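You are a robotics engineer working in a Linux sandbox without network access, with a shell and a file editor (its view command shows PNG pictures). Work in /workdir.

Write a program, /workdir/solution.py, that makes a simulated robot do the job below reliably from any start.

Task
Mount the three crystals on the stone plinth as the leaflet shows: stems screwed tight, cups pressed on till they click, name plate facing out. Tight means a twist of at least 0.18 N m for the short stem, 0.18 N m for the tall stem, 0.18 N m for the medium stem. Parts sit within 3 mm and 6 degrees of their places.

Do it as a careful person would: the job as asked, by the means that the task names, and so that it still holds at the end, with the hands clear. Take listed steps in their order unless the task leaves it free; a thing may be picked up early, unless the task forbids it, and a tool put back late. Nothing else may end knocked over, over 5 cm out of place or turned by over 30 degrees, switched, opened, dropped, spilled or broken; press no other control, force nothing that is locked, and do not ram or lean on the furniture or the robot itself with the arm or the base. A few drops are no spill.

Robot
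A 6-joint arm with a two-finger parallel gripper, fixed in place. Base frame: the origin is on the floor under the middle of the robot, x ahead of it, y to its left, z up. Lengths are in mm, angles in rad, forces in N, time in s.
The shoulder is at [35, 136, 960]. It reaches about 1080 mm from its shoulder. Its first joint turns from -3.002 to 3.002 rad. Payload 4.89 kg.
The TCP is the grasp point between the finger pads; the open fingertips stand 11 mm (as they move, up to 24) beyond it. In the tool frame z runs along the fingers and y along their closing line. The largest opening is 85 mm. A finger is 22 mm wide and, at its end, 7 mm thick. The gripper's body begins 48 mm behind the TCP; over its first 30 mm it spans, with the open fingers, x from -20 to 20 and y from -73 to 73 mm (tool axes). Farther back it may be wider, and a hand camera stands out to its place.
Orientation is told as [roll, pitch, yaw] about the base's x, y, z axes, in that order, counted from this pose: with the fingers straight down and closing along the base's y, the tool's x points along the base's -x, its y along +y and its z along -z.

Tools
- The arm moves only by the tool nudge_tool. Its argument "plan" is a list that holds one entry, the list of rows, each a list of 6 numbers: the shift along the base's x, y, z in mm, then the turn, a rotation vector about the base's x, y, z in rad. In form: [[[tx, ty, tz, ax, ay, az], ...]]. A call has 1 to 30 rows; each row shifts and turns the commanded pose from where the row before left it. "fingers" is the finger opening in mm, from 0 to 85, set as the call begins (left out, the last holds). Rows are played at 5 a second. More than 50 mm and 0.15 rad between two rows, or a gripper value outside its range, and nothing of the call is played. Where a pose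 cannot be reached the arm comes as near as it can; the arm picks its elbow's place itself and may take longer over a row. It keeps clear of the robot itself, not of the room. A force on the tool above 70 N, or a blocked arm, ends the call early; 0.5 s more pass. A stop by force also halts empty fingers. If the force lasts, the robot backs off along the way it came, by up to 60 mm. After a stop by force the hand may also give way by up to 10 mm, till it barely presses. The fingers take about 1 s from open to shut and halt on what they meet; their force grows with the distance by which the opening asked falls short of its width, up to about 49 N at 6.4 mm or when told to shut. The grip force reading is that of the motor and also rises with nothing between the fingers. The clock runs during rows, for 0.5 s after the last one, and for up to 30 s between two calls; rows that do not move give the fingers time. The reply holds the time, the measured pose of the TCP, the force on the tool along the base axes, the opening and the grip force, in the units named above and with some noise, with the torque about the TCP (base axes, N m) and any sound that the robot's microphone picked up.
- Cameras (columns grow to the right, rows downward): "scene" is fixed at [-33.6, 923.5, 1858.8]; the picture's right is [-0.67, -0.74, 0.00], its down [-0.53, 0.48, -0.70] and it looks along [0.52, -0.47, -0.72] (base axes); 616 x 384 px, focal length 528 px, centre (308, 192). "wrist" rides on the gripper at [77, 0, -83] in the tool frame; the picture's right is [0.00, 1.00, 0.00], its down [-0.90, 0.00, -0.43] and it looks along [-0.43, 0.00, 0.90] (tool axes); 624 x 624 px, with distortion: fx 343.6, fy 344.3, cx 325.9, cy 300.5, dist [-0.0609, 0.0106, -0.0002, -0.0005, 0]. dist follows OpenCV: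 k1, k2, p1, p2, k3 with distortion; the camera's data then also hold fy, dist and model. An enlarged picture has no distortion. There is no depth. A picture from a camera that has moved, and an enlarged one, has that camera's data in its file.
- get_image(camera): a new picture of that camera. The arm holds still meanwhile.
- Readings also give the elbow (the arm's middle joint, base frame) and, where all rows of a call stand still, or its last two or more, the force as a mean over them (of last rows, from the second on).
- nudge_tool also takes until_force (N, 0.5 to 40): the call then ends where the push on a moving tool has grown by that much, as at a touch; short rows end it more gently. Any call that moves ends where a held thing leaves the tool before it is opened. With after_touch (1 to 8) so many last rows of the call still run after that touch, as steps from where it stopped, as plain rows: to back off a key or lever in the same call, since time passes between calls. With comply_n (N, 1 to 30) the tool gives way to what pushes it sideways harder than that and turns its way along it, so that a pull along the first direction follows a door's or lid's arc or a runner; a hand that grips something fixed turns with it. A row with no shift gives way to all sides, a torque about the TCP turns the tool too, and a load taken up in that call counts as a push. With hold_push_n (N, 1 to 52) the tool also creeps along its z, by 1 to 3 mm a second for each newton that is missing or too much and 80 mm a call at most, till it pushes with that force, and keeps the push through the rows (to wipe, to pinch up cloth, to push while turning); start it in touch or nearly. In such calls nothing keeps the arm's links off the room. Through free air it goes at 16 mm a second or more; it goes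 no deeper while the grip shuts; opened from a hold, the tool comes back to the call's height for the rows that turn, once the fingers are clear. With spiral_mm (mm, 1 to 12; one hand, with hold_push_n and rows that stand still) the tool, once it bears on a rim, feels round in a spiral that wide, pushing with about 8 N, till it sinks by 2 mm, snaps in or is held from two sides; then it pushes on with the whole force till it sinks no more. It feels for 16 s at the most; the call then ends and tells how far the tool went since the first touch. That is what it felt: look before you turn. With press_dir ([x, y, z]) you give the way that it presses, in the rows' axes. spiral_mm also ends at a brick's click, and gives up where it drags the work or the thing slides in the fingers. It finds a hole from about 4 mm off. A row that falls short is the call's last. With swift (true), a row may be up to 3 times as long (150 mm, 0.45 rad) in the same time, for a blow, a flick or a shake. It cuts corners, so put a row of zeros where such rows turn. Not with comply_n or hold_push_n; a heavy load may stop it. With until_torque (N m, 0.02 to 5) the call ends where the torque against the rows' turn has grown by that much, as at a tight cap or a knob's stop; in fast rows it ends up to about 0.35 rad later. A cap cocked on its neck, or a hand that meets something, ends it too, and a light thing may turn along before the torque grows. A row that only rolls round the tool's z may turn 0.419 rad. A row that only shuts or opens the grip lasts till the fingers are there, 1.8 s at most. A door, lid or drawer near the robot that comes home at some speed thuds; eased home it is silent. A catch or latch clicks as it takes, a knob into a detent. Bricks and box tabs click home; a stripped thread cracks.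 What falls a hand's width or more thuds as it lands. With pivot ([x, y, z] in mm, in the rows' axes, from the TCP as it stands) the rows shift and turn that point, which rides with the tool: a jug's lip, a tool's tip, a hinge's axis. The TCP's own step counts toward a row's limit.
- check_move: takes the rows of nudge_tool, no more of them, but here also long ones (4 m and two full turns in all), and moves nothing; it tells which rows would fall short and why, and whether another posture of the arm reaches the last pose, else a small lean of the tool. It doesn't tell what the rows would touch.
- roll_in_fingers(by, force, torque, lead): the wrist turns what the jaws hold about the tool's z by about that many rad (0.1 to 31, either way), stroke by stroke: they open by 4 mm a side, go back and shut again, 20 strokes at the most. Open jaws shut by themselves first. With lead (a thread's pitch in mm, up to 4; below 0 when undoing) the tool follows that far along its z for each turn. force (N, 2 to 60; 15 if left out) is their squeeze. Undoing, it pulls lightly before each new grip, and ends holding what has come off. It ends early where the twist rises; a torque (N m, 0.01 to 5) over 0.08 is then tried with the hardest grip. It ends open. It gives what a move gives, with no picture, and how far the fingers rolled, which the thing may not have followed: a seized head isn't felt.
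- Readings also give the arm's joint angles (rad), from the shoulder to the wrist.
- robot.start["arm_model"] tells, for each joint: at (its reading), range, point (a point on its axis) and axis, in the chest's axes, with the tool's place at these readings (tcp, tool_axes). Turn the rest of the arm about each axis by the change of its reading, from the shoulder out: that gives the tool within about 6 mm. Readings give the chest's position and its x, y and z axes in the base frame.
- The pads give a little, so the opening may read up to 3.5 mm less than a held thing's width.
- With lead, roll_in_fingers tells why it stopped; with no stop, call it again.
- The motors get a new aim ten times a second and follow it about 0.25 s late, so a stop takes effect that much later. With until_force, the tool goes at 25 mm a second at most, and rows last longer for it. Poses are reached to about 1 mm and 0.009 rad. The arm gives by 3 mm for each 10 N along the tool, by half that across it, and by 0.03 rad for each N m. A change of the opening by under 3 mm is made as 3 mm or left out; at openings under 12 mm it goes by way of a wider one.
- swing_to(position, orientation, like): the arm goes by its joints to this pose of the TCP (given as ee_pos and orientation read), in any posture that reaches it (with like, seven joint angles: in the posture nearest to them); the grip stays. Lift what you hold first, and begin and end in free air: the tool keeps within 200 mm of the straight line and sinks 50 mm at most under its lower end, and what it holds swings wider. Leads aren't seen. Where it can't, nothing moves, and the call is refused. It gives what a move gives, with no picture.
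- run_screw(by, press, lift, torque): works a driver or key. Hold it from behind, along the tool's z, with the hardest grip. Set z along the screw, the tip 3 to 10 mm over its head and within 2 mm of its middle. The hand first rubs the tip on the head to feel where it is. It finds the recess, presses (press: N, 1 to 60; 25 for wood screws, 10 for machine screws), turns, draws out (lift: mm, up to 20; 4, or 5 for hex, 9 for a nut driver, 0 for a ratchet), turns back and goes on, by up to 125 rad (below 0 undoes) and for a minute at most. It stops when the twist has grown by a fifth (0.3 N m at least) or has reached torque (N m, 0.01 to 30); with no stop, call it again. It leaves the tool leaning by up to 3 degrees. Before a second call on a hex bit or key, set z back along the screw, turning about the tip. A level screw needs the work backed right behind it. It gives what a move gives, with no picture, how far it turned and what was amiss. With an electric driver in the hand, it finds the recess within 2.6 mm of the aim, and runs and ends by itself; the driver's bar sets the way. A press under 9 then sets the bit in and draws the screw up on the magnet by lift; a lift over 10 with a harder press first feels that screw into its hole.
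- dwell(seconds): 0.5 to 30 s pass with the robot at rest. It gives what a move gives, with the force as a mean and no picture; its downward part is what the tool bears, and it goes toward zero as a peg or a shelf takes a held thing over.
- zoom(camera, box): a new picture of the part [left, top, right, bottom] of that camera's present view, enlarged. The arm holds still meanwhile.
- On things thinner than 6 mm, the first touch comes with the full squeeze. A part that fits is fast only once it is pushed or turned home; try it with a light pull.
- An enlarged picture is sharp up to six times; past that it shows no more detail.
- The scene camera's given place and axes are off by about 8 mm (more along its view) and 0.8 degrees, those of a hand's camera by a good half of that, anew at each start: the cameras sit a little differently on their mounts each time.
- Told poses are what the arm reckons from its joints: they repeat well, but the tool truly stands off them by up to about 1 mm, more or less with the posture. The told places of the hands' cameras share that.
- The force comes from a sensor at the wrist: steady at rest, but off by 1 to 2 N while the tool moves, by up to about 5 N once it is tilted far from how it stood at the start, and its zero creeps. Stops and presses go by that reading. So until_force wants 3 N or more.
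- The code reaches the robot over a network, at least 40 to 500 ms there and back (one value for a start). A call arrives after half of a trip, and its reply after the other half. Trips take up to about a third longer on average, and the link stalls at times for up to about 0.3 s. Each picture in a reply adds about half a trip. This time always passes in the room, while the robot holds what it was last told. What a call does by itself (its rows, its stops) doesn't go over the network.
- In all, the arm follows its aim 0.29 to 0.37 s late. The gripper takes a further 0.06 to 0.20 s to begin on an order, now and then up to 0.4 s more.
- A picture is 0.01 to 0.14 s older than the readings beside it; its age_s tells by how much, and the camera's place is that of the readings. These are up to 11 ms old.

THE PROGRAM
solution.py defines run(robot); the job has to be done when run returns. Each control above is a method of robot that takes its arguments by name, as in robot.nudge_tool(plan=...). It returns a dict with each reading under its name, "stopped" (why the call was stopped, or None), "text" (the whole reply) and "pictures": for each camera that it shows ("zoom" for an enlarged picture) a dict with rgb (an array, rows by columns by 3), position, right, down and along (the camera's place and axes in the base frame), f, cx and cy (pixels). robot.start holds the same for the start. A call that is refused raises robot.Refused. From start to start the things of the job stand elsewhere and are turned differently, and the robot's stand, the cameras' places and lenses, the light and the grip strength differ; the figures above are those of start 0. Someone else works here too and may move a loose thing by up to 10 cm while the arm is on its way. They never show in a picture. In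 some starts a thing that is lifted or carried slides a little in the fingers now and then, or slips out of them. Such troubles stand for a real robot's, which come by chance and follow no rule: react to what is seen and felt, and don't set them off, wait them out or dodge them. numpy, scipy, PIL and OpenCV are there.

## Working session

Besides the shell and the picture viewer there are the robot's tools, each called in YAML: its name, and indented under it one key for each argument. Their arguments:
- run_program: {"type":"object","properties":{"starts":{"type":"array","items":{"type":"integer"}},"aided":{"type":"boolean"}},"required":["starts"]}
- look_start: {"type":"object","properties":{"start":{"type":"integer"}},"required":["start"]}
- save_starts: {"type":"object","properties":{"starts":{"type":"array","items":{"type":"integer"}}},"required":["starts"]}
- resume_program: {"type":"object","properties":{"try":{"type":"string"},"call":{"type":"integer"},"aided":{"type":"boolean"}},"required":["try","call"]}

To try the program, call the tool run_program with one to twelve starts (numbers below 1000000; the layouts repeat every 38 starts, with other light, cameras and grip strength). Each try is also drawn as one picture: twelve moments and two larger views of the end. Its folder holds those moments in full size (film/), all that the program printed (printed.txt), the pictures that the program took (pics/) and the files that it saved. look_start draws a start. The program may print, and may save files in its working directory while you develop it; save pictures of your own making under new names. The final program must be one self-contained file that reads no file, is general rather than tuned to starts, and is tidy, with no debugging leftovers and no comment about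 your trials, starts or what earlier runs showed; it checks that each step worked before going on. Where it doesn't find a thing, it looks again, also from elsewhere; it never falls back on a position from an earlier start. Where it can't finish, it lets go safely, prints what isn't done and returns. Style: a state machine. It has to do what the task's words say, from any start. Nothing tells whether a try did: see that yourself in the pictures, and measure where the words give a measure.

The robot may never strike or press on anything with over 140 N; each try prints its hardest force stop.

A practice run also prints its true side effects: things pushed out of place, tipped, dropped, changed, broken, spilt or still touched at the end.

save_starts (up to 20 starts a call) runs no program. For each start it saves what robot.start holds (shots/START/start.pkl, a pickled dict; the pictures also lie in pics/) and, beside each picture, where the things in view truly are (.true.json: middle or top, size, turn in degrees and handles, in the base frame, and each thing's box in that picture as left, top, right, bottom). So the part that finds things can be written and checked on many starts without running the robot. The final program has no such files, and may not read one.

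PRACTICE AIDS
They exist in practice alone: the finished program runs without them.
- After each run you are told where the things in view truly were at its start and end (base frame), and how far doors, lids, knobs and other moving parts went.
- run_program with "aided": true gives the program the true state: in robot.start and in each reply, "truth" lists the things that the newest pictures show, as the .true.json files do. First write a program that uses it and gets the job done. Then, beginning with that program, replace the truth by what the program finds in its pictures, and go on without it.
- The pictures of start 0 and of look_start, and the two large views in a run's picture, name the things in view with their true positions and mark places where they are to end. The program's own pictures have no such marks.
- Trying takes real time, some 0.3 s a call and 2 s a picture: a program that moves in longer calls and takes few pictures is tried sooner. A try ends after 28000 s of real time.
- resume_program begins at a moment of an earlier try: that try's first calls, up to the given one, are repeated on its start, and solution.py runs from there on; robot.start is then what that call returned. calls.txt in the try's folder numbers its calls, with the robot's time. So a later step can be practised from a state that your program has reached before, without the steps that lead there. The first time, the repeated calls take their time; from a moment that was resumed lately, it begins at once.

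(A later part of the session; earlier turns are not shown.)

run_program:
  starts: [1019,1020,1021,1022,1023,1024,1025,1026,1027,1028]

```text
start 1019: the program ran to its end; ended at 1611 s after 700 calls; force stops 0; side effects: none; picture: runs/058_start1019/film.png
truly, at the start (base frame, mm): stone plinth middle [861.0, -33.0, 764.0], turned 47.0 degrees; step plate middle [689.0, -32.0, 761.0], turned -90.0 degrees; name plate middle [869.0, -326.0, 765.0], turned -108.0 degrees; rose quartz ball middle [668.0, -384.0, 764.0], turned 25.0 degrees; amethyst point middle [716.0, -263.0, 788.0], turned 117.0 degrees; selenite tower middle [638.0, -217.0, 774.0], turned 102.0 degrees; short stem middle [624.0, 108.0, 753.0], turned 93.0 degrees; claw cup middle [631.0, 201.0, 757.0], turned -74.0 degrees; tall stem middle [947.0, 242.0, 759.0], turned -55.0 degrees; deep cup middle [620.0, -133.0, 756.0], turned 165.0 degrees; medium stem middle [954.0, 177.0, 753.0], turned 13.0 degrees; wide cup middle [833.0, 336.0, 750.0], turned -32.0 degrees; plate rest middle [689.0, -32.0, 749.0], turned -90.0 degrees; peg board middle [814.0, 184.0, 749.0], turned -91.0 degrees; blue lead middle [705.0, 440.0, 743.0]; blue plug middle [798.0, 404.0, 746.0], turned -90.0 degrees
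truly, at the end (base frame, mm): stone plinth middle [861.0, -33.0, 764.0], turned 47.0 degrees; step plate middle [851.0, -23.0, 776.0], turned -133.0 degrees; name plate middle [887.0, -58.0, 789.0], turned 47.0 degrees; rose quartz ball middle [796.0, -81.0, 864.0], turned 57.0 degrees; amethyst point middle [851.0, -23.0, 931.0], turned 122.0 degrees; selenite tower middle [905.0, 35.0, 897.0], turned 130.0 degrees; short stem middle [796.0, -81.0, 806.0], turned 152.0 degrees; tall stem middle [851.0, -23.0, 833.0], turned 95.0 degrees; deep cup middle [851.0, -23.0, 895.0], turned 174.0 degrees; medium stem middle [906.0, 35.0, 818.0], turned -136.0 degrees; wide cup middle [906.0, 35.0, 860.0], turned -35.0 degrees; plate rest middle [689.0, -32.0, 749.0], turned -90.0 degrees; peg board middle [814.0, 184.0, 749.0], turned -91.0 degrees; blue lead middle [705.0, 440.0, 743.0]; blue plug middle [798.0, 404.0, 746.0], turned -90.0 degrees
Mounted: step plate.
Mounted: short stem.
Mounted: tall stem.
Mounted: medium stem.
Mounted: claw cup.
Mounted: deep cup.
Setback: the wide cup is not fast yet.
Mounted: wide cup.
Mounted: rose quartz ball.
Mounted: amethyst point.
Mounted: selenite tower.
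Mounted: name plate.
The crystal stand is complete.

start 1020: the program ran to its end; ended at 1491 s after 712 calls; force stops 0; side effects: none; picture: runs/058_start1020/film.png
truly, at the start (base frame, mm): stone plinth middle [750.0, 191.0, 764.0], turned 85.0 degrees; step plate middle [562.0, 266.0, 761.0], turned -111.0 degrees; name plate middle [765.0, -25.0, 765.0], turned -90.0 degrees; rose quartz ball middle [614.0, -168.0, 764.0], turned -126.0 degrees; amethyst point middle [814.0, 19.0, 778.0], turned -92.0 degrees; selenite tower middle [643.0, 106.0, 774.0], turned 123.0 degrees; short stem middle [680.0, 417.0, 753.0], turned 60.0 degrees; claw cup middle [844.0, 522.0, 767.0], turned -70.0 degrees; tall stem middle [877.0, 375.0, 753.0], turned -152.0 degrees; deep cup middle [684.0, 381.0, 756.0], turned 158.0 degrees; medium stem middle [641.0, 602.0, 753.0], turned 161.0 degrees; wide cup middle [611.0, 487.0, 750.0], turned 80.0 degrees; plate rest middle [562.0, 266.0, 749.0], turned -111.0 degrees; crystal board middle [690.0, -25.0, 749.0], turned -90.0 degrees; crystal stand leaflet middle [1003.0, -11.0, 873.0], turned -105.0 degrees
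truly, at the end (base frame, mm): stone plinth middle [750.0, 191.0, 764.0], turned 85.0 degrees; step plate middle [736.0, 193.0, 776.0], turned -95.0 degrees; name plate middle [786.0, 187.0, 789.0], turned 85.0 degrees; rose quartz ball middle [729.0, 112.0, 864.0], turned -101.0 degrees; amethyst point middle [736.0, 192.0, 931.0], turned -80.0 degrees; selenite tower middle [743.0, 272.0, 897.0], turned 137.0 degrees; short stem middle [729.0, 112.0, 806.0], turned -129.0 degrees; claw cup middle [729.0, 112.0, 841.0], turned -108.0 degrees; tall stem middle [736.0, 192.0, 833.0], turned 118.0 degrees; deep cup middle [736.0, 192.0, 895.0], turned 151.0 degrees; medium stem middle [743.0, 272.0, 818.0], turned 150.0 degrees; wide cup middle [743.0, 272.0, 860.0], turned 99.0 degrees; plate rest middle [562.0, 266.0, 749.0], turned -111.0 degrees; crystal board middle [690.0, -25.0, 749.0], turned -90.0 degrees; crystal stand leaflet middle [1003.0, -11.0, 873.0], turned -105.0 degrees
Mounted: step plate.
Mounted: short stem.
Mounted: tall stem.
Mounted: medium stem.
Setback: the claw cup is not fast yet.
Mounted: claw cup.
Mounted: deep cup.
Mounted: wide cup.
Mounted: rose quartz ball.
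Mounted: amethyst point.
Mounted: selenite tower.
Mounted: name plate.
The crystal stand is complete.

start 1021: the program ran to its end; ended at 1645 s after 839 calls; force stops 0; side effects: none; picture: runs/058_start1021/film.png
truly, at the start (base frame, mm): stone plinth middle [536.0, -471.0, 764.0], turned -135.0 degrees; step plate middle [435.0, -416.0, 761.0], turned -142.0 degrees; name plate middle [354.0, -620.0, 765.0], turned -125.0 degrees; rose quartz ball middle [170.0, -713.0, 764.0], turned 38.0 degrees; amethyst point middle [311.0, -817.0, 778.0], turned -142.0 degrees; selenite tower middle [535.0, -636.0, 774.0], turned -43.0 degrees; short stem middle [824.0, -230.0, 753.0], turned 143.0 degrees; claw cup middle [717.0, -148.0, 757.0], turned 177.0 degrees; tall stem middle [519.0, -217.0, 753.0], turned 147.0 degrees; deep cup middle [586.0, -251.0, 766.0], turned -124.0 degrees; medium stem middle [646.0, -317.0, 763.0], turned -117.0 degrees; wide cup middle [660.0, -529.0, 750.0], turned -8.0 degrees; blue lead middle [810.0, -46.0, 743.0]; peg board middle [689.0, -286.0, 749.0], turned -135.0 degrees; blue plug middle [850.0, -137.0, 746.0], turned -135.0 degrees; blue plug middle [901.0, -86.0, 746.0], turned -135.0 degrees
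truly, at the end (base frame, mm): stone plinth middle [536.0, -471.0, 764.0], turned -135.0 degrees; step plate middle [546.0, -481.0, 776.0], turned -135.0 degrees; name plate middle [510.0, -445.0, 789.0], turned -135.0 degrees; rose quartz ball middle [603.0, -424.0, 864.0], turned 83.0 degrees; amethyst point middle [546.0, -481.0, 931.0], turned -105.0 degrees; selenite tower middle [490.0, -537.0, 897.0], turned -40.0 degrees; short stem middle [603.0, -424.0, 806.0], turned -160.0 degrees; tall stem middle [546.0, -481.0, 833.0], turned 60.0 degrees; deep cup middle [546.0, -481.0, 895.0], turned -140.0 degrees; medium stem middle [489.0, -537.0, 818.0], turned 60.0 degrees; wide cup middle [489.0, -537.0, 860.0], turned -34.0 degrees; blue lead middle [810.0, -46.0, 743.0]; peg board middle [689.0, -286.0, 749.0], turned -135.0 degrees; blue plug middle [850.0, -137.0, 746.0], turned -135.0 degrees; blue plug middle [901.0, -86.0, 746.0], turned -135.0 degrees; green lead middle [902.0, 46.0, 743.0]
Mounted: step plate.
Setback: the short stem left the fingers.
Setback: the short stem is no longer where it was.
Setback: the short stem is not where it was.
Mounted: short stem.
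Mounted: tall stem.
Mounted: medium stem.
Mounted: claw cup.
Mounted: deep cup.
Mounted: wide cup.
Mounted: rose quartz ball.
Mounted: amethyst point.
Mounted: selenite tower.
Setback: the name plate left the fingers.
Mounted: name plate.
The crystal stand is complete.

start 1022: the program ran to its end; ended at 1673 s after 802 calls; force stops 0; side effects: none; picture: runs/058_start1022/film.png
truly, at the start (base frame, mm): stone plinth middle [463.0, -601.0, 764.0], turned -161.0 degrees; step plate middle [369.0, -466.0, 761.0], turned -136.0 degrees; name plate middle [311.0, -771.0, 765.0], turned -135.0 degrees; rose quartz ball middle [364.0, -807.0, 764.0], turned -25.0 degrees; amethyst point middle [237.0, -689.0, 788.0], turned 147.0 degrees; selenite tower middle [195.0, -820.0, 774.0], turned 179.0 degrees; short stem middle [334.0, -387.0, 753.0], turned 69.0 degrees; claw cup middle [742.0, -597.0, 757.0], turned 120.0 degrees; tall stem middle [588.0, -319.0, 763.0], turned -33.0 degrees; deep cup middle [810.0, -374.0, 756.0], turned -68.0 degrees; medium stem middle [479.0, -314.0, 753.0], turned 135.0 degrees; wide cup middle [610.0, -194.0, 750.0], turned 85.0 degrees; blue lead middle [739.0, -116.0, 743.0]; blue plug middle [779.0, -208.0, 746.0], turned -135.0 degrees; green lead middle [831.0, -25.0, 743.0]; blue plug middle [830.0, -157.0, 746.0], turned -135.0 degrees
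truly, at the end (base frame, mm): stone plinth middle [463.0, -601.0, 764.0], turned -162.0 degrees; step plate middle [467.0, -614.0, 776.0], turned -162.0 degrees; name plate middle [451.0, -567.0, 789.0], turned -162.0 degrees; rose quartz ball middle [543.0, -589.0, 864.0], turned -7.0 degrees; amethyst point middle [467.0, -614.0, 931.0], turned 124.0 degrees; selenite tower middle [392.0, -639.0, 897.0], turned -160.0 degrees; short stem middle [543.0, -589.0, 806.0], turned -131.0 degrees; claw cup middle [543.0, -589.0, 841.0], turned 109.0 degrees; tall stem middle [467.0, -614.0, 833.0], turned 75.0 degrees; deep cup middle [467.0, -614.0, 895.0], turned -97.0 degrees; medium stem middle [391.0, -639.0, 818.0], turned 155.0 degrees; wide cup middle [391.0, -639.0, 860.0], turned 37.0 degrees; blue lead middle [739.0, -116.0, 743.0]; blue plug middle [779.0, -208.0, 746.0], turned -135.0 degrees; green lead middle [831.0, -25.0, 743.0]; blue plug middle [830.0, -157.0, 746.0], turned -135.0 degrees
Mounted: step plate.
Mounted: short stem.
Setback: the tall stem left the fingers.
Mounted: tall stem.
Mounted: medium stem.
Mounted: claw cup.
Mounted: deep cup.
Setback: the wide cup is not fast yet.
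Mounted: wide cup.
Mounted: rose quartz ball.
Mounted: amethyst point.
Mounted: selenite tower.
Setback: the name plate left the fingers.
Mounted: name plate.
The crystal stand is complete.

start 1023: the program ran to its end; ended at 1763 s after 699 calls; force stops 0; side effects: none; picture: runs/058_start1023/film.png
truly, at the start (base frame, mm): stone plinth middle [779.0, 202.0, 764.0], turned 78.0 degrees; step plate middle [596.0, 158.0, 761.0], turned -64.0 degrees; name plate middle [724.0, -56.0, 765.0], turned -86.0 degrees; rose quartz ball middle [780.0, -189.0, 764.0], turned 8.0 degrees; amethyst point middle [851.0, -149.0, 778.0], turned 152.0 degrees; selenite tower middle [811.0, -14.0, 774.0], turned 165.0 degrees; short stem middle [676.0, 499.0, 763.0], turned -117.0 degrees; claw cup middle [610.0, 332.0, 757.0], turned 179.0 degrees; tall stem middle [731.0, 532.0, 753.0], turned 84.0 degrees; deep cup middle [817.0, 468.0, 766.0], turned -145.0 degrees; medium stem middle [693.0, 563.0, 753.0], turned 77.0 degrees; wide cup middle [810.0, 409.0, 760.0], turned -150.0 degrees; plate rest middle [596.0, 158.0, 749.0], turned -64.0 degrees; crystal board middle [649.0, -61.0, 749.0], turned -86.0 degrees
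truly, at the end (base frame, mm): stone plinth middle [778.0, 202.0, 764.0], turned 78.0 degrees; step plate middle [764.0, 205.0, 776.0], turned -102.0 degrees; name plate middle [813.0, 194.0, 789.0], turned 78.0 degrees; rose quartz ball middle [747.0, 127.0, 864.0], turned 39.0 degrees; amethyst point middle [765.0, 205.0, 931.0], turned 168.0 degrees; selenite tower middle [782.0, 283.0, 897.0], turned -173.0 degrees; short stem middle [747.0, 127.0, 806.0], turned -14.0 degrees; claw cup middle [747.0, 127.0, 841.0], turned 153.0 degrees; tall stem middle [764.0, 205.0, 833.0], turned 50.0 degrees; deep cup middle [764.0, 205.0, 895.0], turned -160.0 degrees; medium stem middle [782.0, 283.0, 818.0], turned 118.0 degrees; wide cup middle [782.0, 283.0, 860.0], turned -153.0 degrees; plate rest middle [596.0, 158.0, 749.0], turned -64.0 degrees; crystal board middle [649.0, -61.0, 749.0], turned -86.0 degrees
Mounted: step plate.
Mounted: short stem.
Mounted: tall stem.
Mounted: medium stem.
Mounted: claw cup.
Mounted: deep cup.
Mounted: wide cup.
Mounted: rose quartz ball.
Mounted: amethyst point.
Mounted: selenite tower.
Mounted: name plate.
The crystal stand is complete.

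start 1024: the program ran to its end; ended at 1573 s after 757 calls; force stops 0; side effects: none; picture: runs/058_start1024/film.png
truly, at the start (base frame, mm): stone plinth middle [896.0, 271.0, 764.0], turned 90.0 degrees; step plate middle [661.0, 276.0, 761.0], turned -83.0 degrees; name plate middle [865.0, 25.0, 765.0], turned -90.0 degrees; rose quartz ball middle [809.0, -114.0, 764.0], turned -137.0 degrees; amethyst point middle [717.0, -93.0, 778.0], turned -22.0 degrees; selenite tower middle [792.0, 200.0, 774.0], turned 89.0 degrees; short stem middle [873.0, 512.0, 760.0], turned -17.0 degrees; claw cup middle [738.0, 436.0, 757.0], turned -71.0 degrees; tall stem middle [801.0, 346.0, 753.0], turned -96.0 degrees; deep cup middle [715.0, 558.0, 766.0], turned -32.0 degrees; medium stem middle [717.0, 279.0, 753.0], turned -106.0 degrees; wide cup middle [952.0, 455.0, 750.0], turned 1.0 degrees; plate rest middle [661.0, 276.0, 749.0], turned -83.0 degrees; crystal board middle [790.0, 25.0, 749.0], turned -90.0 degrees
truly, at the end (base frame, mm): stone plinth middle [885.0, 268.0, 764.0], turned 91.0 degrees; step plate middle [871.0, 268.0, 776.0], turned -89.0 degrees; name plate middle [921.0, 269.0, 789.0], turned 91.0 degrees; rose quartz ball middle [872.0, 188.0, 864.0], turned -48.0 degrees; amethyst point middle [871.0, 268.0, 931.0], turned 1.0 degrees; selenite tower middle [870.0, 348.0, 897.0], turned 109.0 degrees; short stem middle [872.0, 188.0, 806.0], turned 166.0 degrees; claw cup middle [872.0, 188.0, 841.0], turned -89.0 degrees; tall stem middle [871.0, 268.0, 833.0], turned 147.0 degrees; deep cup middle [871.0, 268.0, 895.0], turned -47.0 degrees; medium stem middle [870.0, 348.0, 818.0], turned 112.0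 degrees; wide cup middle [870.0, 348.0, 860.0], turned 55.0 degrees; plate rest middle [661.0, 276.0, 749.0], turned -83.0 degrees; crystal board middle [790.0, 25.0, 749.0], turned -90.0 degrees
Mounted: step plate.
Mounted: short stem.
Mounted: tall stem.
Mounted: medium stem.
Mounted: claw cup.
Mounted: deep cup.
Mounted: wide cup.
Mounted: rose quartz ball.
Mounted: amethyst point.
Setback: the selenite tower is not where it was.
Mounted: selenite tower.
Mounted: name plate.
The crystal stand is complete.

start 1025: the program ran to its end; ended at 1540 s after 774 calls; force stops 0; side effects: none; picture: runs/058_start1025/film.png
truly, at the start (base frame, mm): stone plinth middle [777.0, 266.0, 764.0], turned -80.0 degrees; step plate middle [630.0, 281.0, 761.0], turned -104.0 degrees; name plate middle [839.0, 43.0, 765.0], turned -89.0 degrees; rose quartz ball middle [583.0, 121.0, 764.0], turned -79.0 degrees; amethyst point middle [872.0, -95.0, 778.0], turned 128.0 degrees; selenite tower middle [791.0, 88.0, 784.0], turned 10.0 degrees; short stem middle [771.0, 516.0, 763.0], turned 155.0 degrees; claw cup middle [638.0, 678.0, 757.0], turned 27.0 degrees; tall stem middle [729.0, 590.0, 759.0], turned 132.0 degrees; deep cup middle [584.0, 503.0, 756.0], turned 56.0 degrees; medium stem middle [910.0, 418.0, 753.0], turned 30.0 degrees; wide cup middle [991.0, 483.0, 750.0], turned 30.0 degrees
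truly, at the end (base frame, mm): stone plinth middle [777.0, 267.0, 764.0], turned -80.0 degrees; step plate middle [791.0, 270.0, 776.0], turned -80.0 degrees; name plate middle [742.0, 261.0, 789.0], turned -80.0 degrees; rose quartz ball middle [777.0, 348.0, 864.0], turned -54.0 degrees; amethyst point middle [791.0, 269.0, 931.0], turned 175.0 degrees; selenite tower middle [805.0, 190.0, 897.0], turned 19.0 degrees; short stem middle [777.0, 348.0, 806.0], turned 125.0 degrees; claw cup middle [777.0, 348.0, 841.0], turned -20.0 degrees; tall stem middle [791.0, 269.0, 833.0], turned -125.0 degrees; deep cup middle [791.0, 269.0, 895.0], turned 35.0 degrees; medium stem middle [805.0, 190.0, 818.0], turned 130.0 degrees; wide cup middle [805.0, 190.0, 860.0], turned -4.0 degrees
Setback: the wide cup left the fingers.
Mounted: step plate.
Mounted: short stem.
Mounted: tall stem.
Mounted: medium stem.
Mounted: claw cup.
Mounted: deep cup.
Mounted: wide cup.
Mounted: rose quartz ball.
Mounted: amethyst point.
Mounted: selenite tower.
Mounted: name plate.
The crystal stand is complete.

start 1026: the program ran to its end; ended at 1564 s after 801 calls; force stops 0; side effects: none; picture: runs/058_start1026/film.png
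truly, at the start (base frame, mm): stone plinth middle [781.0, 266.0, 764.0], turned -83.0 degrees; step plate middle [639.0, 263.0, 761.0], turned -68.0 degrees; name plate middle [812.0, 29.0, 765.0], turned -89.0 degrees; rose quartz ball middle [650.0, -35.0, 774.0], turned 91.0 degrees; amethyst point middle [842.0, -109.0, 778.0], turned 43.0 degrees; selenite tower middle [881.0, -93.0, 759.0], turned 24.0 degrees; short stem middle [577.0, 424.0, 753.0], turned -108.0 degrees; claw cup middle [599.0, 521.0, 757.0], turned 3.0 degrees; tall stem middle [827.0, 667.0, 753.0], turned 146.0 degrees; deep cup middle [744.0, 437.0, 756.0], turned 179.0 degrees; medium stem middle [698.0, 657.0, 753.0], turned -166.0 degrees; wide cup middle [833.0, 535.0, 760.0], turned -66.0 degrees; plate rest middle [639.0, 263.0, 749.0], turned -68.0 degrees; peg board middle [772.0, 534.0, 749.0], turned -92.0 degrees; crystal board middle [737.0, 28.0, 749.0], turned -89.0 degrees
truly, at the end (base frame, mm): stone plinth middle [781.0, 266.0, 764.0], turned -83.0 degrees; step plate middle [795.0, 268.0, 776.0], turned -83.0 degrees; name plate middle [745.0, 262.0, 789.0], turned -83.0 degrees; rose quartz ball middle [785.0, 348.0, 864.0], turned 128.0 degrees; amethyst point middle [794.0, 268.0, 931.0], turned 38.0 degrees; selenite tower middle [804.0, 189.0, 897.0], turned -89.0 degrees; short stem middle [785.0, 348.0, 806.0], turned 99.0 degrees; claw cup middle [785.0, 348.0, 841.0], turned -22.0 degrees; tall stem middle [795.0, 268.0, 833.0], turned 147.0 degrees; deep cup middle [795.0, 268.0, 895.0], turned -163.0 degrees; medium stem middle [805.0, 189.0, 818.0], turned -54.0 degrees; wide cup middle [805.0, 189.0, 860.0], turned -89.0 degrees; plate rest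 middle [639.0, 263.0, 749.0], turned -68.0 degrees; peg board middle [772.0, 534.0, 749.0], turned -92.0 degrees; crystal board middle [737.0, 28.0, 749.0], turned -89.0 degrees
Mounted: step plate.
Mounted: short stem.
Mounted: tall stem.
Mounted: medium stem.
Mounted: claw cup.
Mounted: deep cup.
Setback: the wide cup slid in the fingers.
Mounted: wide cup.
Mounted: rose quartz ball.
Mounted: amethyst point.
Mounted: selenite tower.
Mounted: name plate.
The crystal stand is complete.

start 1027: the program ran to its end; ended at 1745 s after 764 calls; force stops 0; side effects: none; picture: runs/058_start1027/film.png
truly, at the start (base frame, mm): stone plinth middle [676.0, -386.0, 764.0], turned 46.0 degrees; step plate middle [582.0, -258.0, 761.0], turned -102.0 degrees; name plate middle [479.0, -532.0, 765.0], turned -130.0 degrees; rose quartz ball middle [467.0, -361.0, 764.0], turned -110.0 degrees; amethyst point middle [748.0, -444.0, 778.0], turned -89.0 degrees; selenite tower middle [558.0, -613.0, 774.0], turned 133.0 degrees; short stem middle [625.0, -95.0, 753.0], turned 19.0 degrees; claw cup middle [848.0, -297.0, 767.0], turned -62.0 degrees; tall stem middle [873.0, -400.0, 754.0], turned 59.0 degrees; deep cup middle [875.0, -32.0, 756.0], turned -98.0 degrees; medium stem middle [962.0, -373.0, 753.0], turned -63.0 degrees; wide cup middle [760.0, -101.0, 750.0], turned 116.0 degrees; crystal board middle [422.0, -483.0, 749.0], turned -130.0 degrees; plate rest middle [582.0, -258.0, 749.0], turned -102.0 degrees
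truly, at the end (base frame, mm): stone plinth middle [676.0, -385.0, 764.0], turned 46.0 degrees; step plate middle [666.0, -376.0, 776.0], turned -134.0 degrees; name plate middle [701.0, -410.0, 789.0], turned 46.0 degrees; rose quartz ball middle [610.0, -433.0, 864.0], turned -93.0 degrees; amethyst point middle [665.0, -376.0, 931.0], turned -58.0 degrees; selenite tower middle [721.0, -318.0, 897.0], turned 159.0 degrees; short stem middle [610.0, -433.0, 806.0], turned 93.0 degrees; claw cup middle [610.0, -433.0, 841.0], turned -74.0 degrees; tall stem middle [665.0, -376.0, 833.0], turned 150.0 degrees; deep cup middle [665.0, -376.0, 895.0], turned -135.0 degrees; medium stem middle [721.0, -318.0, 818.0], turned 130.0 degrees; wide cup middle [721.0, -318.0, 860.0], turned 130.0 degrees; crystal board middle [422.0, -483.0, 749.0], turned -130.0 degrees; plate rest middle [582.0, -258.0, 749.0], turned -102.0 degrees
Mounted: step plate.
Mounted: short stem.
Mounted: tall stem.
Mounted: medium stem.
Mounted: claw cup.
Mounted: deep cup.
Mounted: wide cup.
Mounted: rose quartz ball.
Mounted: amethyst point.
Mounted: selenite tower.
Setback: the name plate left the fingers.
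Mounted: name plate.
The crystal stand is complete.

start 1028: the program ran to its end; ended at 1328 s after 650 calls; force stops 0; side effects: none; picture: runs/058_start1028/film.png
truly, at the start (base frame, mm): stone plinth middle [719.0, -49.0, 764.0], turned -104.0 degrees; step plate middle [554.0, -17.0, 761.0], turned -78.0 degrees; name plate middle [811.0, -343.0, 765.0], turned -84.0 degrees; rose quartz ball middle [553.0, -275.0, 764.0], turned 80.0 degrees; amethyst point middle [760.0, -232.0, 778.0], turned -55.0 degrees; selenite tower middle [742.0, -400.0, 784.0], turned -161.0 degrees; short stem middle [545.0, 266.0, 753.0], turned 130.0 degrees; claw cup middle [878.0, -154.0, 757.0], turned -30.0 degrees; tall stem middle [659.0, 274.0, 759.0], turned 175.0 degrees; deep cup middle [930.0, 56.0, 756.0], turned -19.0 degrees; medium stem middle [755.0, 188.0, 763.0], turned -117.0 degrees; wide cup middle [848.0, 306.0, 750.0], turned 161.0 degrees; blue lead middle [605.0, 440.0, 743.0]; blue plug middle [698.0, 404.0, 746.0], turned -90.0 degrees; peg board middle [690.0, 185.0, 749.0], turned -90.0 degrees; blue plug middle [698.0, 476.0, 746.0], turned -90.0 degrees
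truly, at the end (base frame, mm): stone plinth middle [719.0, -49.0, 764.0], turned -105.0 degrees; step plate middle [733.0, -52.0, 776.0], turned -105.0 degrees; name plate middle [684.0, -40.0, 789.0], turned -104.0 degrees; rose quartz ball middle [752.0, 25.0, 864.0], turned 125.0 degrees; amethyst point middle [733.0, -53.0, 931.0], turned -29.0 degrees; selenite tower middle [711.0, -130.0, 897.0], turned -140.0 degrees; short stem middle [752.0, 25.0, 806.0], turned 162.0 degrees; claw cup middle [752.0, 25.0, 841.0], turned -29.0 degrees; tall stem middle [732.0, -52.0, 833.0], turned 136.0 degrees; deep cup middle [732.0, -52.0, 895.0], turned -25.0 degrees; medium stem middle [712.0, -130.0, 818.0], turned 139.0 degrees; wide cup middle [712.0, -130.0, 860.0], turned 114.0 degrees; blue lead middle [605.0, 440.0, 743.0]; blue plug middle [698.0, 404.0, 746.0], turned -90.0 degrees; peg board middle [690.0, 185.0, 749.0], turned -90.0 degrees; blue plug middle [698.0, 476.0, 746.0], turned -90.0 degrees
Mounted: step plate.
Mounted: short stem.
Mounted: tall stem.
Mounted: medium stem.
Mounted: claw cup.
Mounted: deep cup.
Mounted: wide cup.
Mounted: rose quartz ball.
Mounted: amethyst point.
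Mounted: selenite tower.
Mounted: name plate.
The crystal stand is complete.
```

```bash
cd /workdir && head -5 runs/058_start1020/calls.txt | cut -c1-300; grep -c . runs/058_start1020/calls.txt; grep -n -i "roll_in\|click" runs/058_start1020/calls.txt | cut -c1-330 | head -20; grep -n -i "torque\|TIGHT\|click" src/*.py | cut -c1-200 | head -50
```

```text
1 2.8 s nudge_tool
2 2.9 s zoom
3 5.2 s nudge_tool
4 5.3 s zoom
5 7.6 s nudge_tool
712
src/h_fitter.py:11:TIGHT = 0.32  # N m: the 0.18 asked for, with a margin for the sensor's noise
src/h_fitter.py:14:def clicked(heard):
src/h_fitter.py:15:    return "snap" in heard or "click" in heard
src/h_fitter.py:223:        """Pushes down in small steps, and eases off again. Tells whether it clicked or stood a firm push."""
src/h_fitter.py:225:        top, loose, home = arm.tool.p[2], arm.force[2], clicked(arm.heard)
src/h_fitter.py:228:            home = clicked(arm.heard) or arm.force[2] - loose > FIRM
src/h_fitter.py:234:        """Presses the held cup onto its pin and lets go. Tells whether it clicked before it slid in the grip."""
src/h_fitter.py:236:        home = self.push_home() and clicked(arm.heard)
src/h_fitter.py:266:        """The torque on the hand about an upright axis, in N m."""
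src/h_fitter.py:270:    def tighten(self, centre, slack):
src/h_fitter.py:271:        """With the hardest grip, turns on in small steps. Tells whether the twist rose to tight."""
src/h_fitter.py:276:            if self.twist(centre) - slack >= TIGHT:
src/h_fitter.py:277:                print("TIGHT", round(self.twist(centre) - slack, 2))  # DEV
src/h_fitter.py:282:        """Turns the held stem down its stud, stroke by stroke, and lets go. Tells whether it came tight."""
src/h_fitter.py:293:        first, turned, drift, slack, tight = 0.0, 0.0, np.zeros(3), self.twist(stem.p), False
src/h_fitter.py:298:        while turned <= 50 and not tight:
src/h_fitter.py:304:            stopped = arm.play([at(a, turned + a - first) for a in angles], until_torque=0.09)
src/h_fitter.py:307:            tight = bool(stopped or self.twist(stem.p) - slack > 0.12) and self.tighten(stem.p + drift, slack)
src/h_fitter.py:309:            first, last = 0.0 if tight or turned > 50 else -behind, -turn_vector(arm.aim.R @ home.R.T)[2]
src/h_fitter.py:312:        print("SCREWED", name, tight, round(turned, 1), round(ahead, 1), round(behind, 1), drift.round(1))  # DEV
src/h_fitter.py:314:        return tight
src/i_job.py:22:        self.fastened = set()  # stems that came tight and cups that clicked
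```

run_program:
  starts: [1029,1030,1031,1032,1033,1034,1035,1036,1037,1038]

```text
start 1029: the program ran to its end; ended at 1467 s after 741 calls; force stops 0; side effects: none; picture: runs/059_start1029/film.png
truly, at the start (base frame, mm): stone plinth middle [729.0, 224.0, 764.0], turned 86.0 degrees; step plate middle [601.0, 236.0, 761.0], turned -86.0 degrees; name plate middle [712.0, -56.0, 765.0], turned -95.0 degrees; rose quartz ball middle [883.0, -110.0, 764.0], turned 45.0 degrees; amethyst point middle [553.0, 12.0, 788.0], turned 13.0 degrees; selenite tower middle [533.0, 83.0, 774.0], turned -85.0 degrees; short stem middle [507.0, 225.0, 753.0], turned -104.0 degrees; claw cup middle [681.0, 549.0, 767.0], turned 82.0 degrees; tall stem middle [792.0, 589.0, 758.0], turned 85.0 degrees; deep cup middle [682.0, 445.0, 766.0], turned -49.0 degrees; medium stem middle [863.0, 463.0, 753.0], turned -39.0 degrees; wide cup middle [540.0, 549.0, 750.0], turned 36.0 degrees; plate rest middle [601.0, 236.0, 749.0], turned -86.0 degrees
truly, at the end (base frame, mm): stone plinth middle [729.0, 225.0, 764.0], turned 86.0 degrees; step plate middle [715.0, 225.0, 776.0], turned -94.0 degrees; name plate middle [765.0, 222.0, 789.0], turned 86.0 degrees; rose quartz ball middle [709.0, 146.0, 864.0], turned 56.0 degrees; amethyst point middle [715.0, 225.0, 931.0], turned 56.0 degrees; selenite tower middle [720.0, 306.0, 897.0], turned -60.0 degrees; short stem middle [709.0, 146.0, 806.0], turned -136.0 degrees; claw cup middle [709.0, 146.0, 841.0], turned 27.0 degrees; tall stem middle [715.0, 226.0, 833.0], turned 34.0 degrees; deep cup middle [715.0, 226.0, 895.0], turned -67.0 degrees; medium stem middle [720.0, 305.0, 818.0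], turned 142.0 degrees; wide cup middle [720.0, 305.0, 860.0], turned -3.0 degrees; plate rest middle [601.0, 236.0, 749.0], turned -86.0 degrees
Mounted: step plate.
Mounted: short stem.
Mounted: tall stem.
Mounted: medium stem.
Mounted: claw cup.
Mounted: deep cup.
Mounted: wide cup.
Mounted: rose quartz ball.
Mounted: amethyst point.
Mounted: selenite tower.
Mounted: name plate.
The crystal stand is complete.

start 1030: the program ran to its end; ended at 1554 s after 767 calls; force stops 0; side effects: none; picture: runs/059_start1030/film.png
truly, at the start (base frame, mm): stone plinth middle [818.0, -204.0, 764.0], turned -90.0 degrees; step plate middle [674.0, -152.0, 761.0], turned -88.0 degrees; name plate middle [865.0, -425.0, 765.0], turned -90.0 degrees; rose quartz ball middle [632.0, -451.0, 764.0], turned -59.0 degrees; amethyst point middle [921.0, -537.0, 778.0], turned 163.0 degrees; selenite tower middle [967.0, -229.0, 774.0], turned -143.0 degrees; short stem middle [868.0, 212.0, 753.0], turned 29.0 degrees; claw cup middle [647.0, 29.0, 757.0], turned 78.0 degrees; tall stem middle [945.0, -96.0, 753.0], turned -49.0 degrees; deep cup middle [604.0, -148.0, 756.0], turned 119.0 degrees; medium stem middle [821.0, 113.0, 763.0], turned 107.0 degrees; wide cup middle [973.0, 74.0, 750.0], turned -84.0 degrees; plate rest middle [674.0, -152.0, 749.0], turned -88.0 degrees
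truly, at the end (base frame, mm): stone plinth middle [818.0, -204.0, 764.0], turned -90.0 degrees; step plate middle [832.0, -204.0, 776.0], turned -90.0 degrees; name plate middle [782.0, -204.0, 789.0], turned -90.0 degrees; rose quartz ball middle [832.0, -124.0, 864.0], turned -29.0 degrees; amethyst point middle [832.0, -204.0, 931.0], turned 180.0 degrees; selenite tower middle [832.0, -284.0, 897.0], turned -157.0 degrees; short stem middle [832.0, -124.0, 806.0], turned -45.0 degrees; claw cup middle [832.0, -124.0, 841.0], turned 75.0 degrees; tall stem middle [832.0, -204.0, 833.0], turned 67.0 degrees; deep cup middle [832.0, -204.0, 895.0], turned 119.0 degrees; medium stem middle [832.0, -284.0, 818.0], turned -141.0 degrees; wide cup middle [832.0, -284.0, 860.0], turned -118.0 degrees; plate rest middle [674.0, -152.0, 749.0], turned -88.0 degrees
Mounted: step plate.
Mounted: short stem.
Mounted: tall stem.
Setback: the medium stem left the fingers.
Mounted: medium stem.
Mounted: claw cup.
Mounted: deep cup.
Mounted: wide cup.
Mounted: rose quartz ball.
Mounted: amethyst point.
Mounted: selenite tower.
Mounted: name plate.
The crystal stand is complete.

start 1031: the program ran to its end; ended at 1707 s after 683 calls; force stops 0; side effects: none; picture: runs/059_start1031/film.png
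truly, at the start (base frame, mm): stone plinth middle [723.0, 226.0, 764.0], turned -92.0 degrees; step plate middle [589.0, 223.0, 761.0], turned -84.0 degrees; name plate middle [747.0, -53.0, 765.0], turned -92.0 degrees; rose quartz ball middle [684.0, 51.0, 764.0], turned 90.0 degrees; amethyst point middle [535.0, 21.0, 778.0], turned -122.0 degrees; selenite tower middle [814.0, -34.0, 774.0], turned 86.0 degrees; short stem middle [828.0, 263.0, 753.0], turned -28.0 degrees; claw cup middle [872.0, 470.0, 757.0], turned -160.0 degrees; tall stem middle [639.0, 570.0, 758.0], turned 148.0 degrees; deep cup middle [653.0, 396.0, 756.0], turned -16.0 degrees; medium stem middle [742.0, 499.0, 763.0], turned -166.0 degrees; wide cup middle [881.0, 342.0, 750.0], turned 3.0 degrees; crystal board middle [672.0, -51.0, 749.0], turned -92.0 degrees
truly, at the end (base frame, mm): stone plinth middle [722.0, 226.0, 764.0], turned -92.0 degrees; step plate middle [737.0, 225.0, 776.0], turned -91.0 degrees; name plate middle [687.0, 227.0, 789.0], turned -92.0 degrees; rose quartz ball middle [739.0, 305.0, 864.0], turned 89.0 degrees; amethyst point middle [737.0, 226.0, 931.0], turned -107.0 degrees; selenite tower middle [735.0, 146.0, 897.0], turned 104.0 degrees; short stem middle [739.0, 305.0, 806.0], turned -139.0 degrees; claw cup middle [739.0, 305.0, 841.0], turned 178.0 degrees; tall stem middle [736.0, 225.0, 833.0], turned -141.0 degrees; deep cup middle [736.0, 225.0, 895.0], turned -45.0 degrees; medium stem middle [734.0, 145.0, 818.0], turned -159.0 degrees; wide cup middle [734.0, 145.0, 860.0], turned -33.0 degrees; crystal board middle [672.0, -51.0, 749.0], turned -92.0 degrees
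Mounted: step plate.
Mounted: short stem.
Mounted: tall stem.
Mounted: medium stem.
Mounted: claw cup.
Mounted: deep cup.
Mounted: wide cup.
Mounted: rose quartz ball.
Mounted: amethyst point.
Mounted: selenite tower.
Mounted: name plate.
The crystal stand is complete.

start 1032: the program ran to its end; ended at 1527 s after 763 calls; force stops 0; side effects: none; picture: runs/059_start1032/film.png
truly, at the start (base frame, mm): stone plinth middle [740.0, 280.0, 764.0], turned -90.0 degrees; step plate middle [589.0, 280.0, 761.0], turned -89.0 degrees; name plate middle [782.0, 24.0, 765.0], turned -95.0 degrees; rose quartz ball middle [827.0, 18.0, 764.0], turned 82.0 degrees; amethyst point middle [540.0, 132.0, 778.0], turned -118.0 degrees; selenite tower middle [879.0, 200.0, 774.0], turned -142.0 degrees; short stem middle [547.0, 616.0, 753.0], turned -67.0 degrees; claw cup middle [634.0, 648.0, 757.0], turned -109.0 degrees; tall stem middle [649.0, 410.0, 753.0], turned -59.0 degrees; deep cup middle [519.0, 458.0, 756.0], turned -84.0 degrees; medium stem middle [770.0, 526.0, 763.0], turned 0.0 degrees; wide cup middle [866.0, 323.0, 750.0], turned -51.0 degrees
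truly, at the end (base frame, mm): stone plinth middle [740.0, 280.0, 764.0], turned -90.0 degrees; step plate middle [753.0, 280.0, 776.0], turned -90.0 degrees; name plate middle [704.0, 280.0, 789.0], turned -90.0 degrees; rose quartz ball middle [754.0, 360.0, 864.0], turned 113.0 degrees; amethyst point middle [754.0, 280.0, 931.0], turned -120.0 degrees; selenite tower middle [753.0, 200.0, 897.0], turned -142.0 degrees; short stem middle [754.0, 360.0, 806.0], turned 13.0 degrees; claw cup middle [754.0, 360.0, 841.0], turned -136.0 degrees; tall stem middle [754.0, 280.0, 833.0], turned 98.0 degrees; deep cup middle [754.0, 280.0, 895.0], turned -96.0 degrees; medium stem middle [753.0, 200.0, 818.0], turned 116.0 degrees; wide cup middle [753.0, 200.0, 860.0], turned -62.0 degrees
Mounted: step plate.
Mounted: short stem.
Mounted: tall stem.
Setback: the medium stem slid in the fingers.
Setback: the medium stem slid in the fingers.
Mounted: medium stem.
Mounted: claw cup.
Mounted: deep cup.
Mounted: wide cup.
Mounted: rose quartz ball.
Setback: the amethyst point did not go in.
Mounted: amethyst point.
Mounted: selenite tower.
Mounted: name plate.
The crystal stand is complete.

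start 1033: the program ran to its end; ended at 1395 s after 721 calls; force stops 0; side effects: none; picture: runs/059_start1033/film.png
truly, at the start (base frame, mm): stone plinth middle [786.0, 299.0, 764.0], turned -91.0 degrees; step plate middle [665.0, 280.0, 761.0], turned -87.0 degrees; name plate middle [789.0, 43.0, 765.0], turned -88.0 degrees; rose quartz ball middle [593.0, 119.0, 764.0], turned 35.0 degrees; amethyst point middle [690.0, -73.0, 778.0], turned 78.0 degrees; selenite tower middle [604.0, -79.0, 774.0], turned 55.0 degrees; short stem middle [619.0, 623.0, 753.0], turned -47.0 degrees; claw cup middle [935.0, 469.0, 757.0], turned -98.0 degrees; tall stem middle [647.0, 410.0, 754.0], turned 87.0 degrees; deep cup middle [882.0, 283.0, 756.0], turned 63.0 degrees; medium stem middle [711.0, 522.0, 763.0], turned 169.0 degrees; wide cup middle [577.0, 506.0, 750.0], turned 124.0 degrees
truly, at the end (base frame, mm): stone plinth middle [786.0, 299.0, 764.0], turned -91.0 degrees; step plate middle [800.0, 299.0, 776.0], turned -91.0 degrees; name plate middle [750.0, 300.0, 789.0], turned -91.0 degrees; rose quartz ball middle [800.0, 379.0, 864.0], turned 64.0 degrees; amethyst point middle [800.0, 300.0, 931.0], turned 90.0 degrees; selenite tower middle [799.0, 220.0, 897.0], turned 82.0 degrees; short stem middle [800.0, 379.0, 806.0], turned 131.0 degrees; claw cup middle [800.0, 379.0, 841.0], turned -86.0 degrees; tall stem middle [800.0, 299.0, 833.0], turned 0.0 degrees; deep cup middle [800.0, 299.0, 895.0], turned 54.0 degrees; medium stem middle [799.0, 219.0, 818.0], turned 171.0 degrees; wide cup middle [799.0, 219.0, 860.0], turned 116.0 degrees; crystal board middle [714.0, 40.0, 749.0], turned -88.0 degrees
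Mounted: step plate.
Mounted: short stem.
Mounted: tall stem.
Mounted: medium stem.
Mounted: claw cup.
Setback: the deep cup slid in the fingers.
Mounted: deep cup.
Mounted: wide cup.
Setback: the rose quartz ball slid in the fingers.
Mounted: rose quartz ball.
Mounted: amethyst point.
Mounted: selenite tower.
Mounted: name plate.
The crystal stand is complete.

start 1034: the program ran to its end; ended at 1521 s after 688 calls; force stops 0; side effects: none; picture: runs/059_start1034/film.png
truly, at the start (base frame, mm): stone plinth middle [772.0, 79.0, 764.0], turned -95.0 degrees; step plate middle [630.0, 45.0, 761.0], turned -97.0 degrees; name plate middle [785.0, -207.0, 765.0], turned -92.0 degrees; rose quartz ball middle [619.0, -209.0, 774.0], turned -167.0 degrees; amethyst point middle [722.0, -324.0, 751.0], turned -41.0 degrees; selenite tower middle [893.0, -206.0, 774.0], turned 86.0 degrees; short stem middle [553.0, 204.0, 753.0], turned -142.0 degrees; claw cup middle [603.0, 346.0, 757.0], turned 106.0 degrees; tall stem middle [589.0, 240.0, 754.0], turned 37.0 degrees; deep cup middle [755.0, 464.0, 756.0], turned -177.0 degrees; medium stem middle [691.0, 483.0, 753.0], turned -159.0 degrees; wide cup middle [888.0, 37.0, 750.0], turned -155.0 degrees; plate rest middle [630.0, 45.0, 749.0], turned -97.0 degrees; crystal board middle [710.0, -204.0, 749.0], turned -92.0 degrees
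truly, at the end (base frame, mm): stone plinth middle [772.0, 79.0, 764.0], turned -95.0 degrees; step plate middle [787.0, 78.0, 776.0], turned -95.0 degrees; name plate middle [736.0, 82.0, 789.0], turned -94.0 degrees; rose quartz ball middle [793.0, 157.0, 864.0], turned -141.0 degrees; amethyst point middle [787.0, 77.0, 931.0], turned -80.0 degrees; selenite tower middle [780.0, -2.0, 897.0], turned 97.0 degrees; short stem middle [793.0, 157.0, 806.0], turned -168.0 degrees; claw cup middle [793.0, 157.0, 841.0], turned 86.0 degrees; tall stem middle [786.0, 77.0, 833.0], turned -144.0 degrees; deep cup middle [786.0, 77.0, 895.0], turned 160.0 degrees; medium stem middle [780.0, -2.0, 818.0], turned 146.0 degrees; wide cup middle [780.0, -2.0, 860.0], turned -158.0 degrees; plate rest middle [630.0, 45.0, 749.0], turned -97.0 degrees; crystal board middle [710.0, -204.0, 749.0], turned -92.0 degrees
Mounted: step plate.
Mounted: short stem.
Mounted: tall stem.
Mounted: medium stem.
Mounted: claw cup.
Mounted: deep cup.
Mounted: wide cup.
Mounted: rose quartz ball.
Mounted: amethyst point.
Mounted: selenite tower.
Mounted: name plate.
The crystal stand is complete.

start 1035: the program ran to its end; ended at 1623 s after 698 calls; force stops 0; side effects: none; picture: runs/059_start1035/film.png
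truly, at the start (base frame, mm): stone plinth middle [828.0, 320.0, 764.0], turned 90.0 degrees; step plate middle [614.0, 229.0, 761.0], turned -68.0 degrees; name plate middle [765.0, 25.0, 765.0], turned -90.0 degrees; rose quartz ball middle [841.0, 93.0, 764.0], turned 14.0 degrees; amethyst point middle [606.0, -82.0, 778.0], turned -155.0 degrees; selenite tower middle [697.0, -118.0, 774.0], turned -55.0 degrees; short stem middle [733.0, 642.0, 762.0], turned 58.0 degrees; claw cup middle [576.0, 403.0, 757.0], turned 45.0 degrees; tall stem middle [685.0, 385.0, 753.0], turned -22.0 degrees; deep cup middle [586.0, 639.0, 756.0], turned -81.0 degrees; medium stem middle [733.0, 313.0, 753.0], turned -138.0 degrees; wide cup middle [539.0, 528.0, 750.0], turned -13.0 degrees; crystal board middle [690.0, 25.0, 749.0], turned -90.0 degrees; plate rest middle [614.0, 229.0, 749.0], turned -68.0 degrees
truly, at the end (base frame, mm): stone plinth middle [826.0, 320.0, 764.0], turned 89.0 degrees; step plate middle [812.0, 320.0, 776.0], turned -91.0 degrees; name plate middle [862.0, 319.0, 789.0], turned 89.0 degrees; rose quartz ball middle [810.0, 240.0, 864.0], turned 28.0 degrees; amethyst point middle [812.0, 320.0, 931.0], turned -121.0 degrees; selenite tower middle [813.0, 400.0, 897.0], turned -12.0 degrees; short stem middle [810.0, 240.0, 806.0], turned -22.0 degrees; claw cup middle [810.0, 240.0, 841.0], turned 29.0 degrees; tall stem middle [812.0, 320.0, 833.0], turned -161.0 degrees; deep cup middle [812.0, 320.0, 895.0], turned -113.0 degrees; medium stem middle [813.0, 400.0, 818.0], turned 105.0 degrees; wide cup middle [813.0, 400.0, 860.0], turned -10.0 degrees; crystal board middle [690.0, 25.0, 749.0], turned -90.0 degrees; plate rest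 middle [614.0, 229.0, 749.0], turned -68.0 degrees
Mounted: step plate.
Mounted: short stem.
Mounted: tall stem.
Mounted: medium stem.
Mounted: claw cup.
Mounted: deep cup.
Mounted: wide cup.
Mounted: rose quartz ball.
Mounted: amethyst point.
Mounted: selenite tower.
Mounted: name plate.
The crystal stand is complete.

start 1036: the program ran to its end; ended at 1735 s after 870 calls; force stops 0; side effects: none; picture: runs/059_start1036/film.png
truly, at the start (base frame, mm): stone plinth middle [904.0, 251.0, 764.0], turned 95.0 degrees; step plate middle [667.0, 258.0, 761.0], turned -80.0 degrees; name plate middle [814.0, -28.0, 765.0], turned -103.0 degrees; rose quartz ball middle [776.0, 131.0, 764.0], turned 129.0 degrees; amethyst point middle [761.0, 233.0, 778.0], turned 152.0 degrees; selenite tower middle [917.0, 66.0, 774.0], turned -173.0 degrees; short stem middle [594.0, 315.0, 753.0], turned -103.0 degrees; claw cup middle [724.0, 490.0, 767.0], turned -166.0 degrees; tall stem middle [778.0, 414.0, 757.0], turned -34.0 degrees; deep cup middle [641.0, 489.0, 756.0], turned 174.0 degrees; medium stem middle [706.0, 422.0, 753.0], turned -51.0 degrees; wide cup middle [730.0, 563.0, 760.0], turned 162.0 degrees; plate rest middle [667.0, 258.0, 749.0], turned -80.0 degrees; crystal board middle [741.0, -11.0, 749.0], turned -103.0 degrees
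truly, at the end (base frame, mm): stone plinth middle [893.0, 248.0, 764.0], turned 95.0 degrees; step plate middle [879.0, 247.0, 776.0], turned -85.0 degrees; name plate middle [929.0, 251.0, 789.0], turned 96.0 degrees; rose quartz ball middle [887.0, 167.0, 864.0], turned 134.0 degrees; amethyst point middle [879.0, 246.0, 931.0], turned 142.0 degrees; selenite tower middle [872.0, 326.0, 897.0], turned -136.0 degrees; short stem middle [887.0, 167.0, 806.0], turned -122.0 degrees; claw cup middle [887.0, 167.0, 841.0], turned 170.0 degrees; tall stem middle [879.0, 246.0, 833.0], turned 122.0 degrees; deep cup middle [879.0, 246.0, 895.0], turned 156.0 degrees; medium stem middle [872.0, 326.0, 818.0], turned 157.0 degrees; wide cup middle [872.0, 326.0, 860.0], turned 166.0 degrees; plate rest middle [666.0, 258.0, 749.0], turned -80.0 degrees; crystal board middle [741.0, -11.0, 749.0], turned -103.0 degrees
Mounted: step plate.
Setback: the short stem left the fingers.
Setback: the short stem left the fingers.
Setback: the arm was held up on its way (None).
Mounted: short stem.
Mounted: tall stem.
Mounted: medium stem.
Mounted: claw cup.
Mounted: deep cup.
Mounted: wide cup.
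Mounted: rose quartz ball.
Mounted: amethyst point.
Mounted: selenite tower.
Mounted: name plate.
The crystal stand is complete.

start 1037: the program ran to its end; ended at 1496 s after 739 calls; force stops 0; side effects: none; picture: runs/059_start1037/film.png
truly, at the start (base frame, mm): stone plinth middle [754.0, 220.0, 764.0], turned -96.0 degrees; step plate middle [570.0, 250.0, 761.0], turned -82.0 degrees; name plate middle [801.0, -17.0, 765.0], turned -95.0 degrees; rose quartz ball middle [536.0, -51.0, 764.0], turned 135.0 degrees; amethyst point middle [644.0, 113.0, 778.0], turned -85.0 degrees; selenite tower middle [713.0, -152.0, 774.0], turned 31.0 degrees; short stem middle [847.0, 558.0, 753.0], turned 159.0 degrees; claw cup middle [708.0, 603.0, 757.0], turned 153.0 degrees; tall stem middle [653.0, 338.0, 753.0], turned 81.0 degrees; deep cup middle [601.0, 530.0, 766.0], turned -87.0 degrees; medium stem middle [608.0, 609.0, 753.0], turned 156.0 degrees; wide cup middle [796.0, 409.0, 755.0], turned 70.0 degrees; blue lead middle [605.0, 740.0, 743.0]
truly, at the end (base frame, mm): stone plinth middle [754.0, 220.0, 764.0], turned -96.0 degrees; step plate middle [768.0, 218.0, 776.0], turned -96.0 degrees; name plate middle [718.0, 224.0, 789.0], turned -97.0 degrees; rose quartz ball middle [777.0, 298.0, 864.0], turned 174.0 degrees; amethyst point middle [768.0, 218.0, 931.0], turned -96.0 degrees; selenite tower middle [759.0, 138.0, 897.0], turned 57.0 degrees; short stem middle [777.0, 298.0, 806.0], turned -28.0 degrees; claw cup middle [777.0, 298.0, 841.0], turned 114.0 degrees; tall stem middle [768.0, 218.0, 833.0], turned 141.0 degrees; deep cup middle [768.0, 218.0, 895.0], turned -109.0 degrees; medium stem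 middle [759.0, 139.0, 818.0], turned 129.0 degrees; wide cup middle [759.0, 139.0, 860.0], turned 80.0 degrees; blue lead middle [605.0, 740.0, 743.0]
Mounted: step plate.
Mounted: short stem.
Mounted: tall stem.
Mounted: medium stem.
Mounted: claw cup.
Mounted: deep cup.
Mounted: wide cup.
Mounted: rose quartz ball.
Mounted: amethyst point.
Mounted: selenite tower.
Mounted: name plate.
The crystal stand is complete.

start 1038: the program ran to its end; ended at 1634 s after 723 calls; force stops 0; side effects: none; picture: runs/059_start1038/film.png
truly, at the start (base frame, mm): stone plinth middle [669.0, 168.0, 764.0], turned -94.0 degrees; step plate middle [556.0, 166.0, 761.0], turned -87.0 degrees; name plate middle [715.0, -75.0, 765.0], turned -90.0 degrees; rose quartz ball middle [649.0, -197.0, 764.0], turned -66.0 degrees; amethyst point middle [488.0, 114.0, 778.0], turned 95.0 degrees; selenite tower middle [671.0, 16.0, 778.0], turned -82.0 degrees; short stem middle [802.0, 414.0, 753.0], turned 106.0 degrees; claw cup middle [787.0, 87.0, 757.0], turned 157.0 degrees; tall stem middle [558.0, 299.0, 754.0], turned 115.0 degrees; deep cup middle [507.0, 562.0, 756.0], turned -102.0 degrees; medium stem middle [480.0, 440.0, 753.0], turned 137.0 degrees; wide cup middle [691.0, 354.0, 750.0], turned 38.0 degrees; plate rest middle [556.0, 166.0, 749.0], turned -87.0 degrees; peg board middle [640.0, 435.0, 749.0], turned -90.0 degrees
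truly, at the end (base frame, mm): stone plinth middle [669.0, 168.0, 764.0], turned -94.0 degrees; step plate middle [683.0, 167.0, 776.0], turned -94.0 degrees; name plate middle [633.0, 170.0, 789.0], turned -94.0 degrees; rose quartz ball middle [688.0, 247.0, 864.0], turned -25.0 degrees; amethyst point middle [683.0, 167.0, 931.0], turned 86.0 degrees; selenite tower middle [677.0, 87.0, 897.0], turned -94.0 degrees; short stem middle [688.0, 247.0, 806.0], turned 133.0 degrees; claw cup middle [688.0, 247.0, 841.0], turned 161.0 degrees; tall stem middle [682.0, 167.0, 833.0], turned 10.0 degrees; deep cup middle [682.0, 167.0, 895.0], turned -138.0 degrees; medium stem middle [677.0, 87.0, 818.0], turned -26.0 degrees; wide cup middle [677.0, 87.0, 860.0], turned 81.0 degrees; plate rest middle [556.0, 166.0, 749.0], turned -87.0 degrees; peg board middle [640.0, 435.0, 749.0], turned -90.0 degrees
Mounted: step plate.
Mounted: short stem.
Mounted: tall stem.
Mounted: medium stem.
Mounted: claw cup.
Mounted: deep cup.
Mounted: wide cup.
Mounted: rose quartz ball.
Mounted: amethyst point.
Mounted: selenite tower.
Mounted: name plate.
The crystal stand is complete.
```

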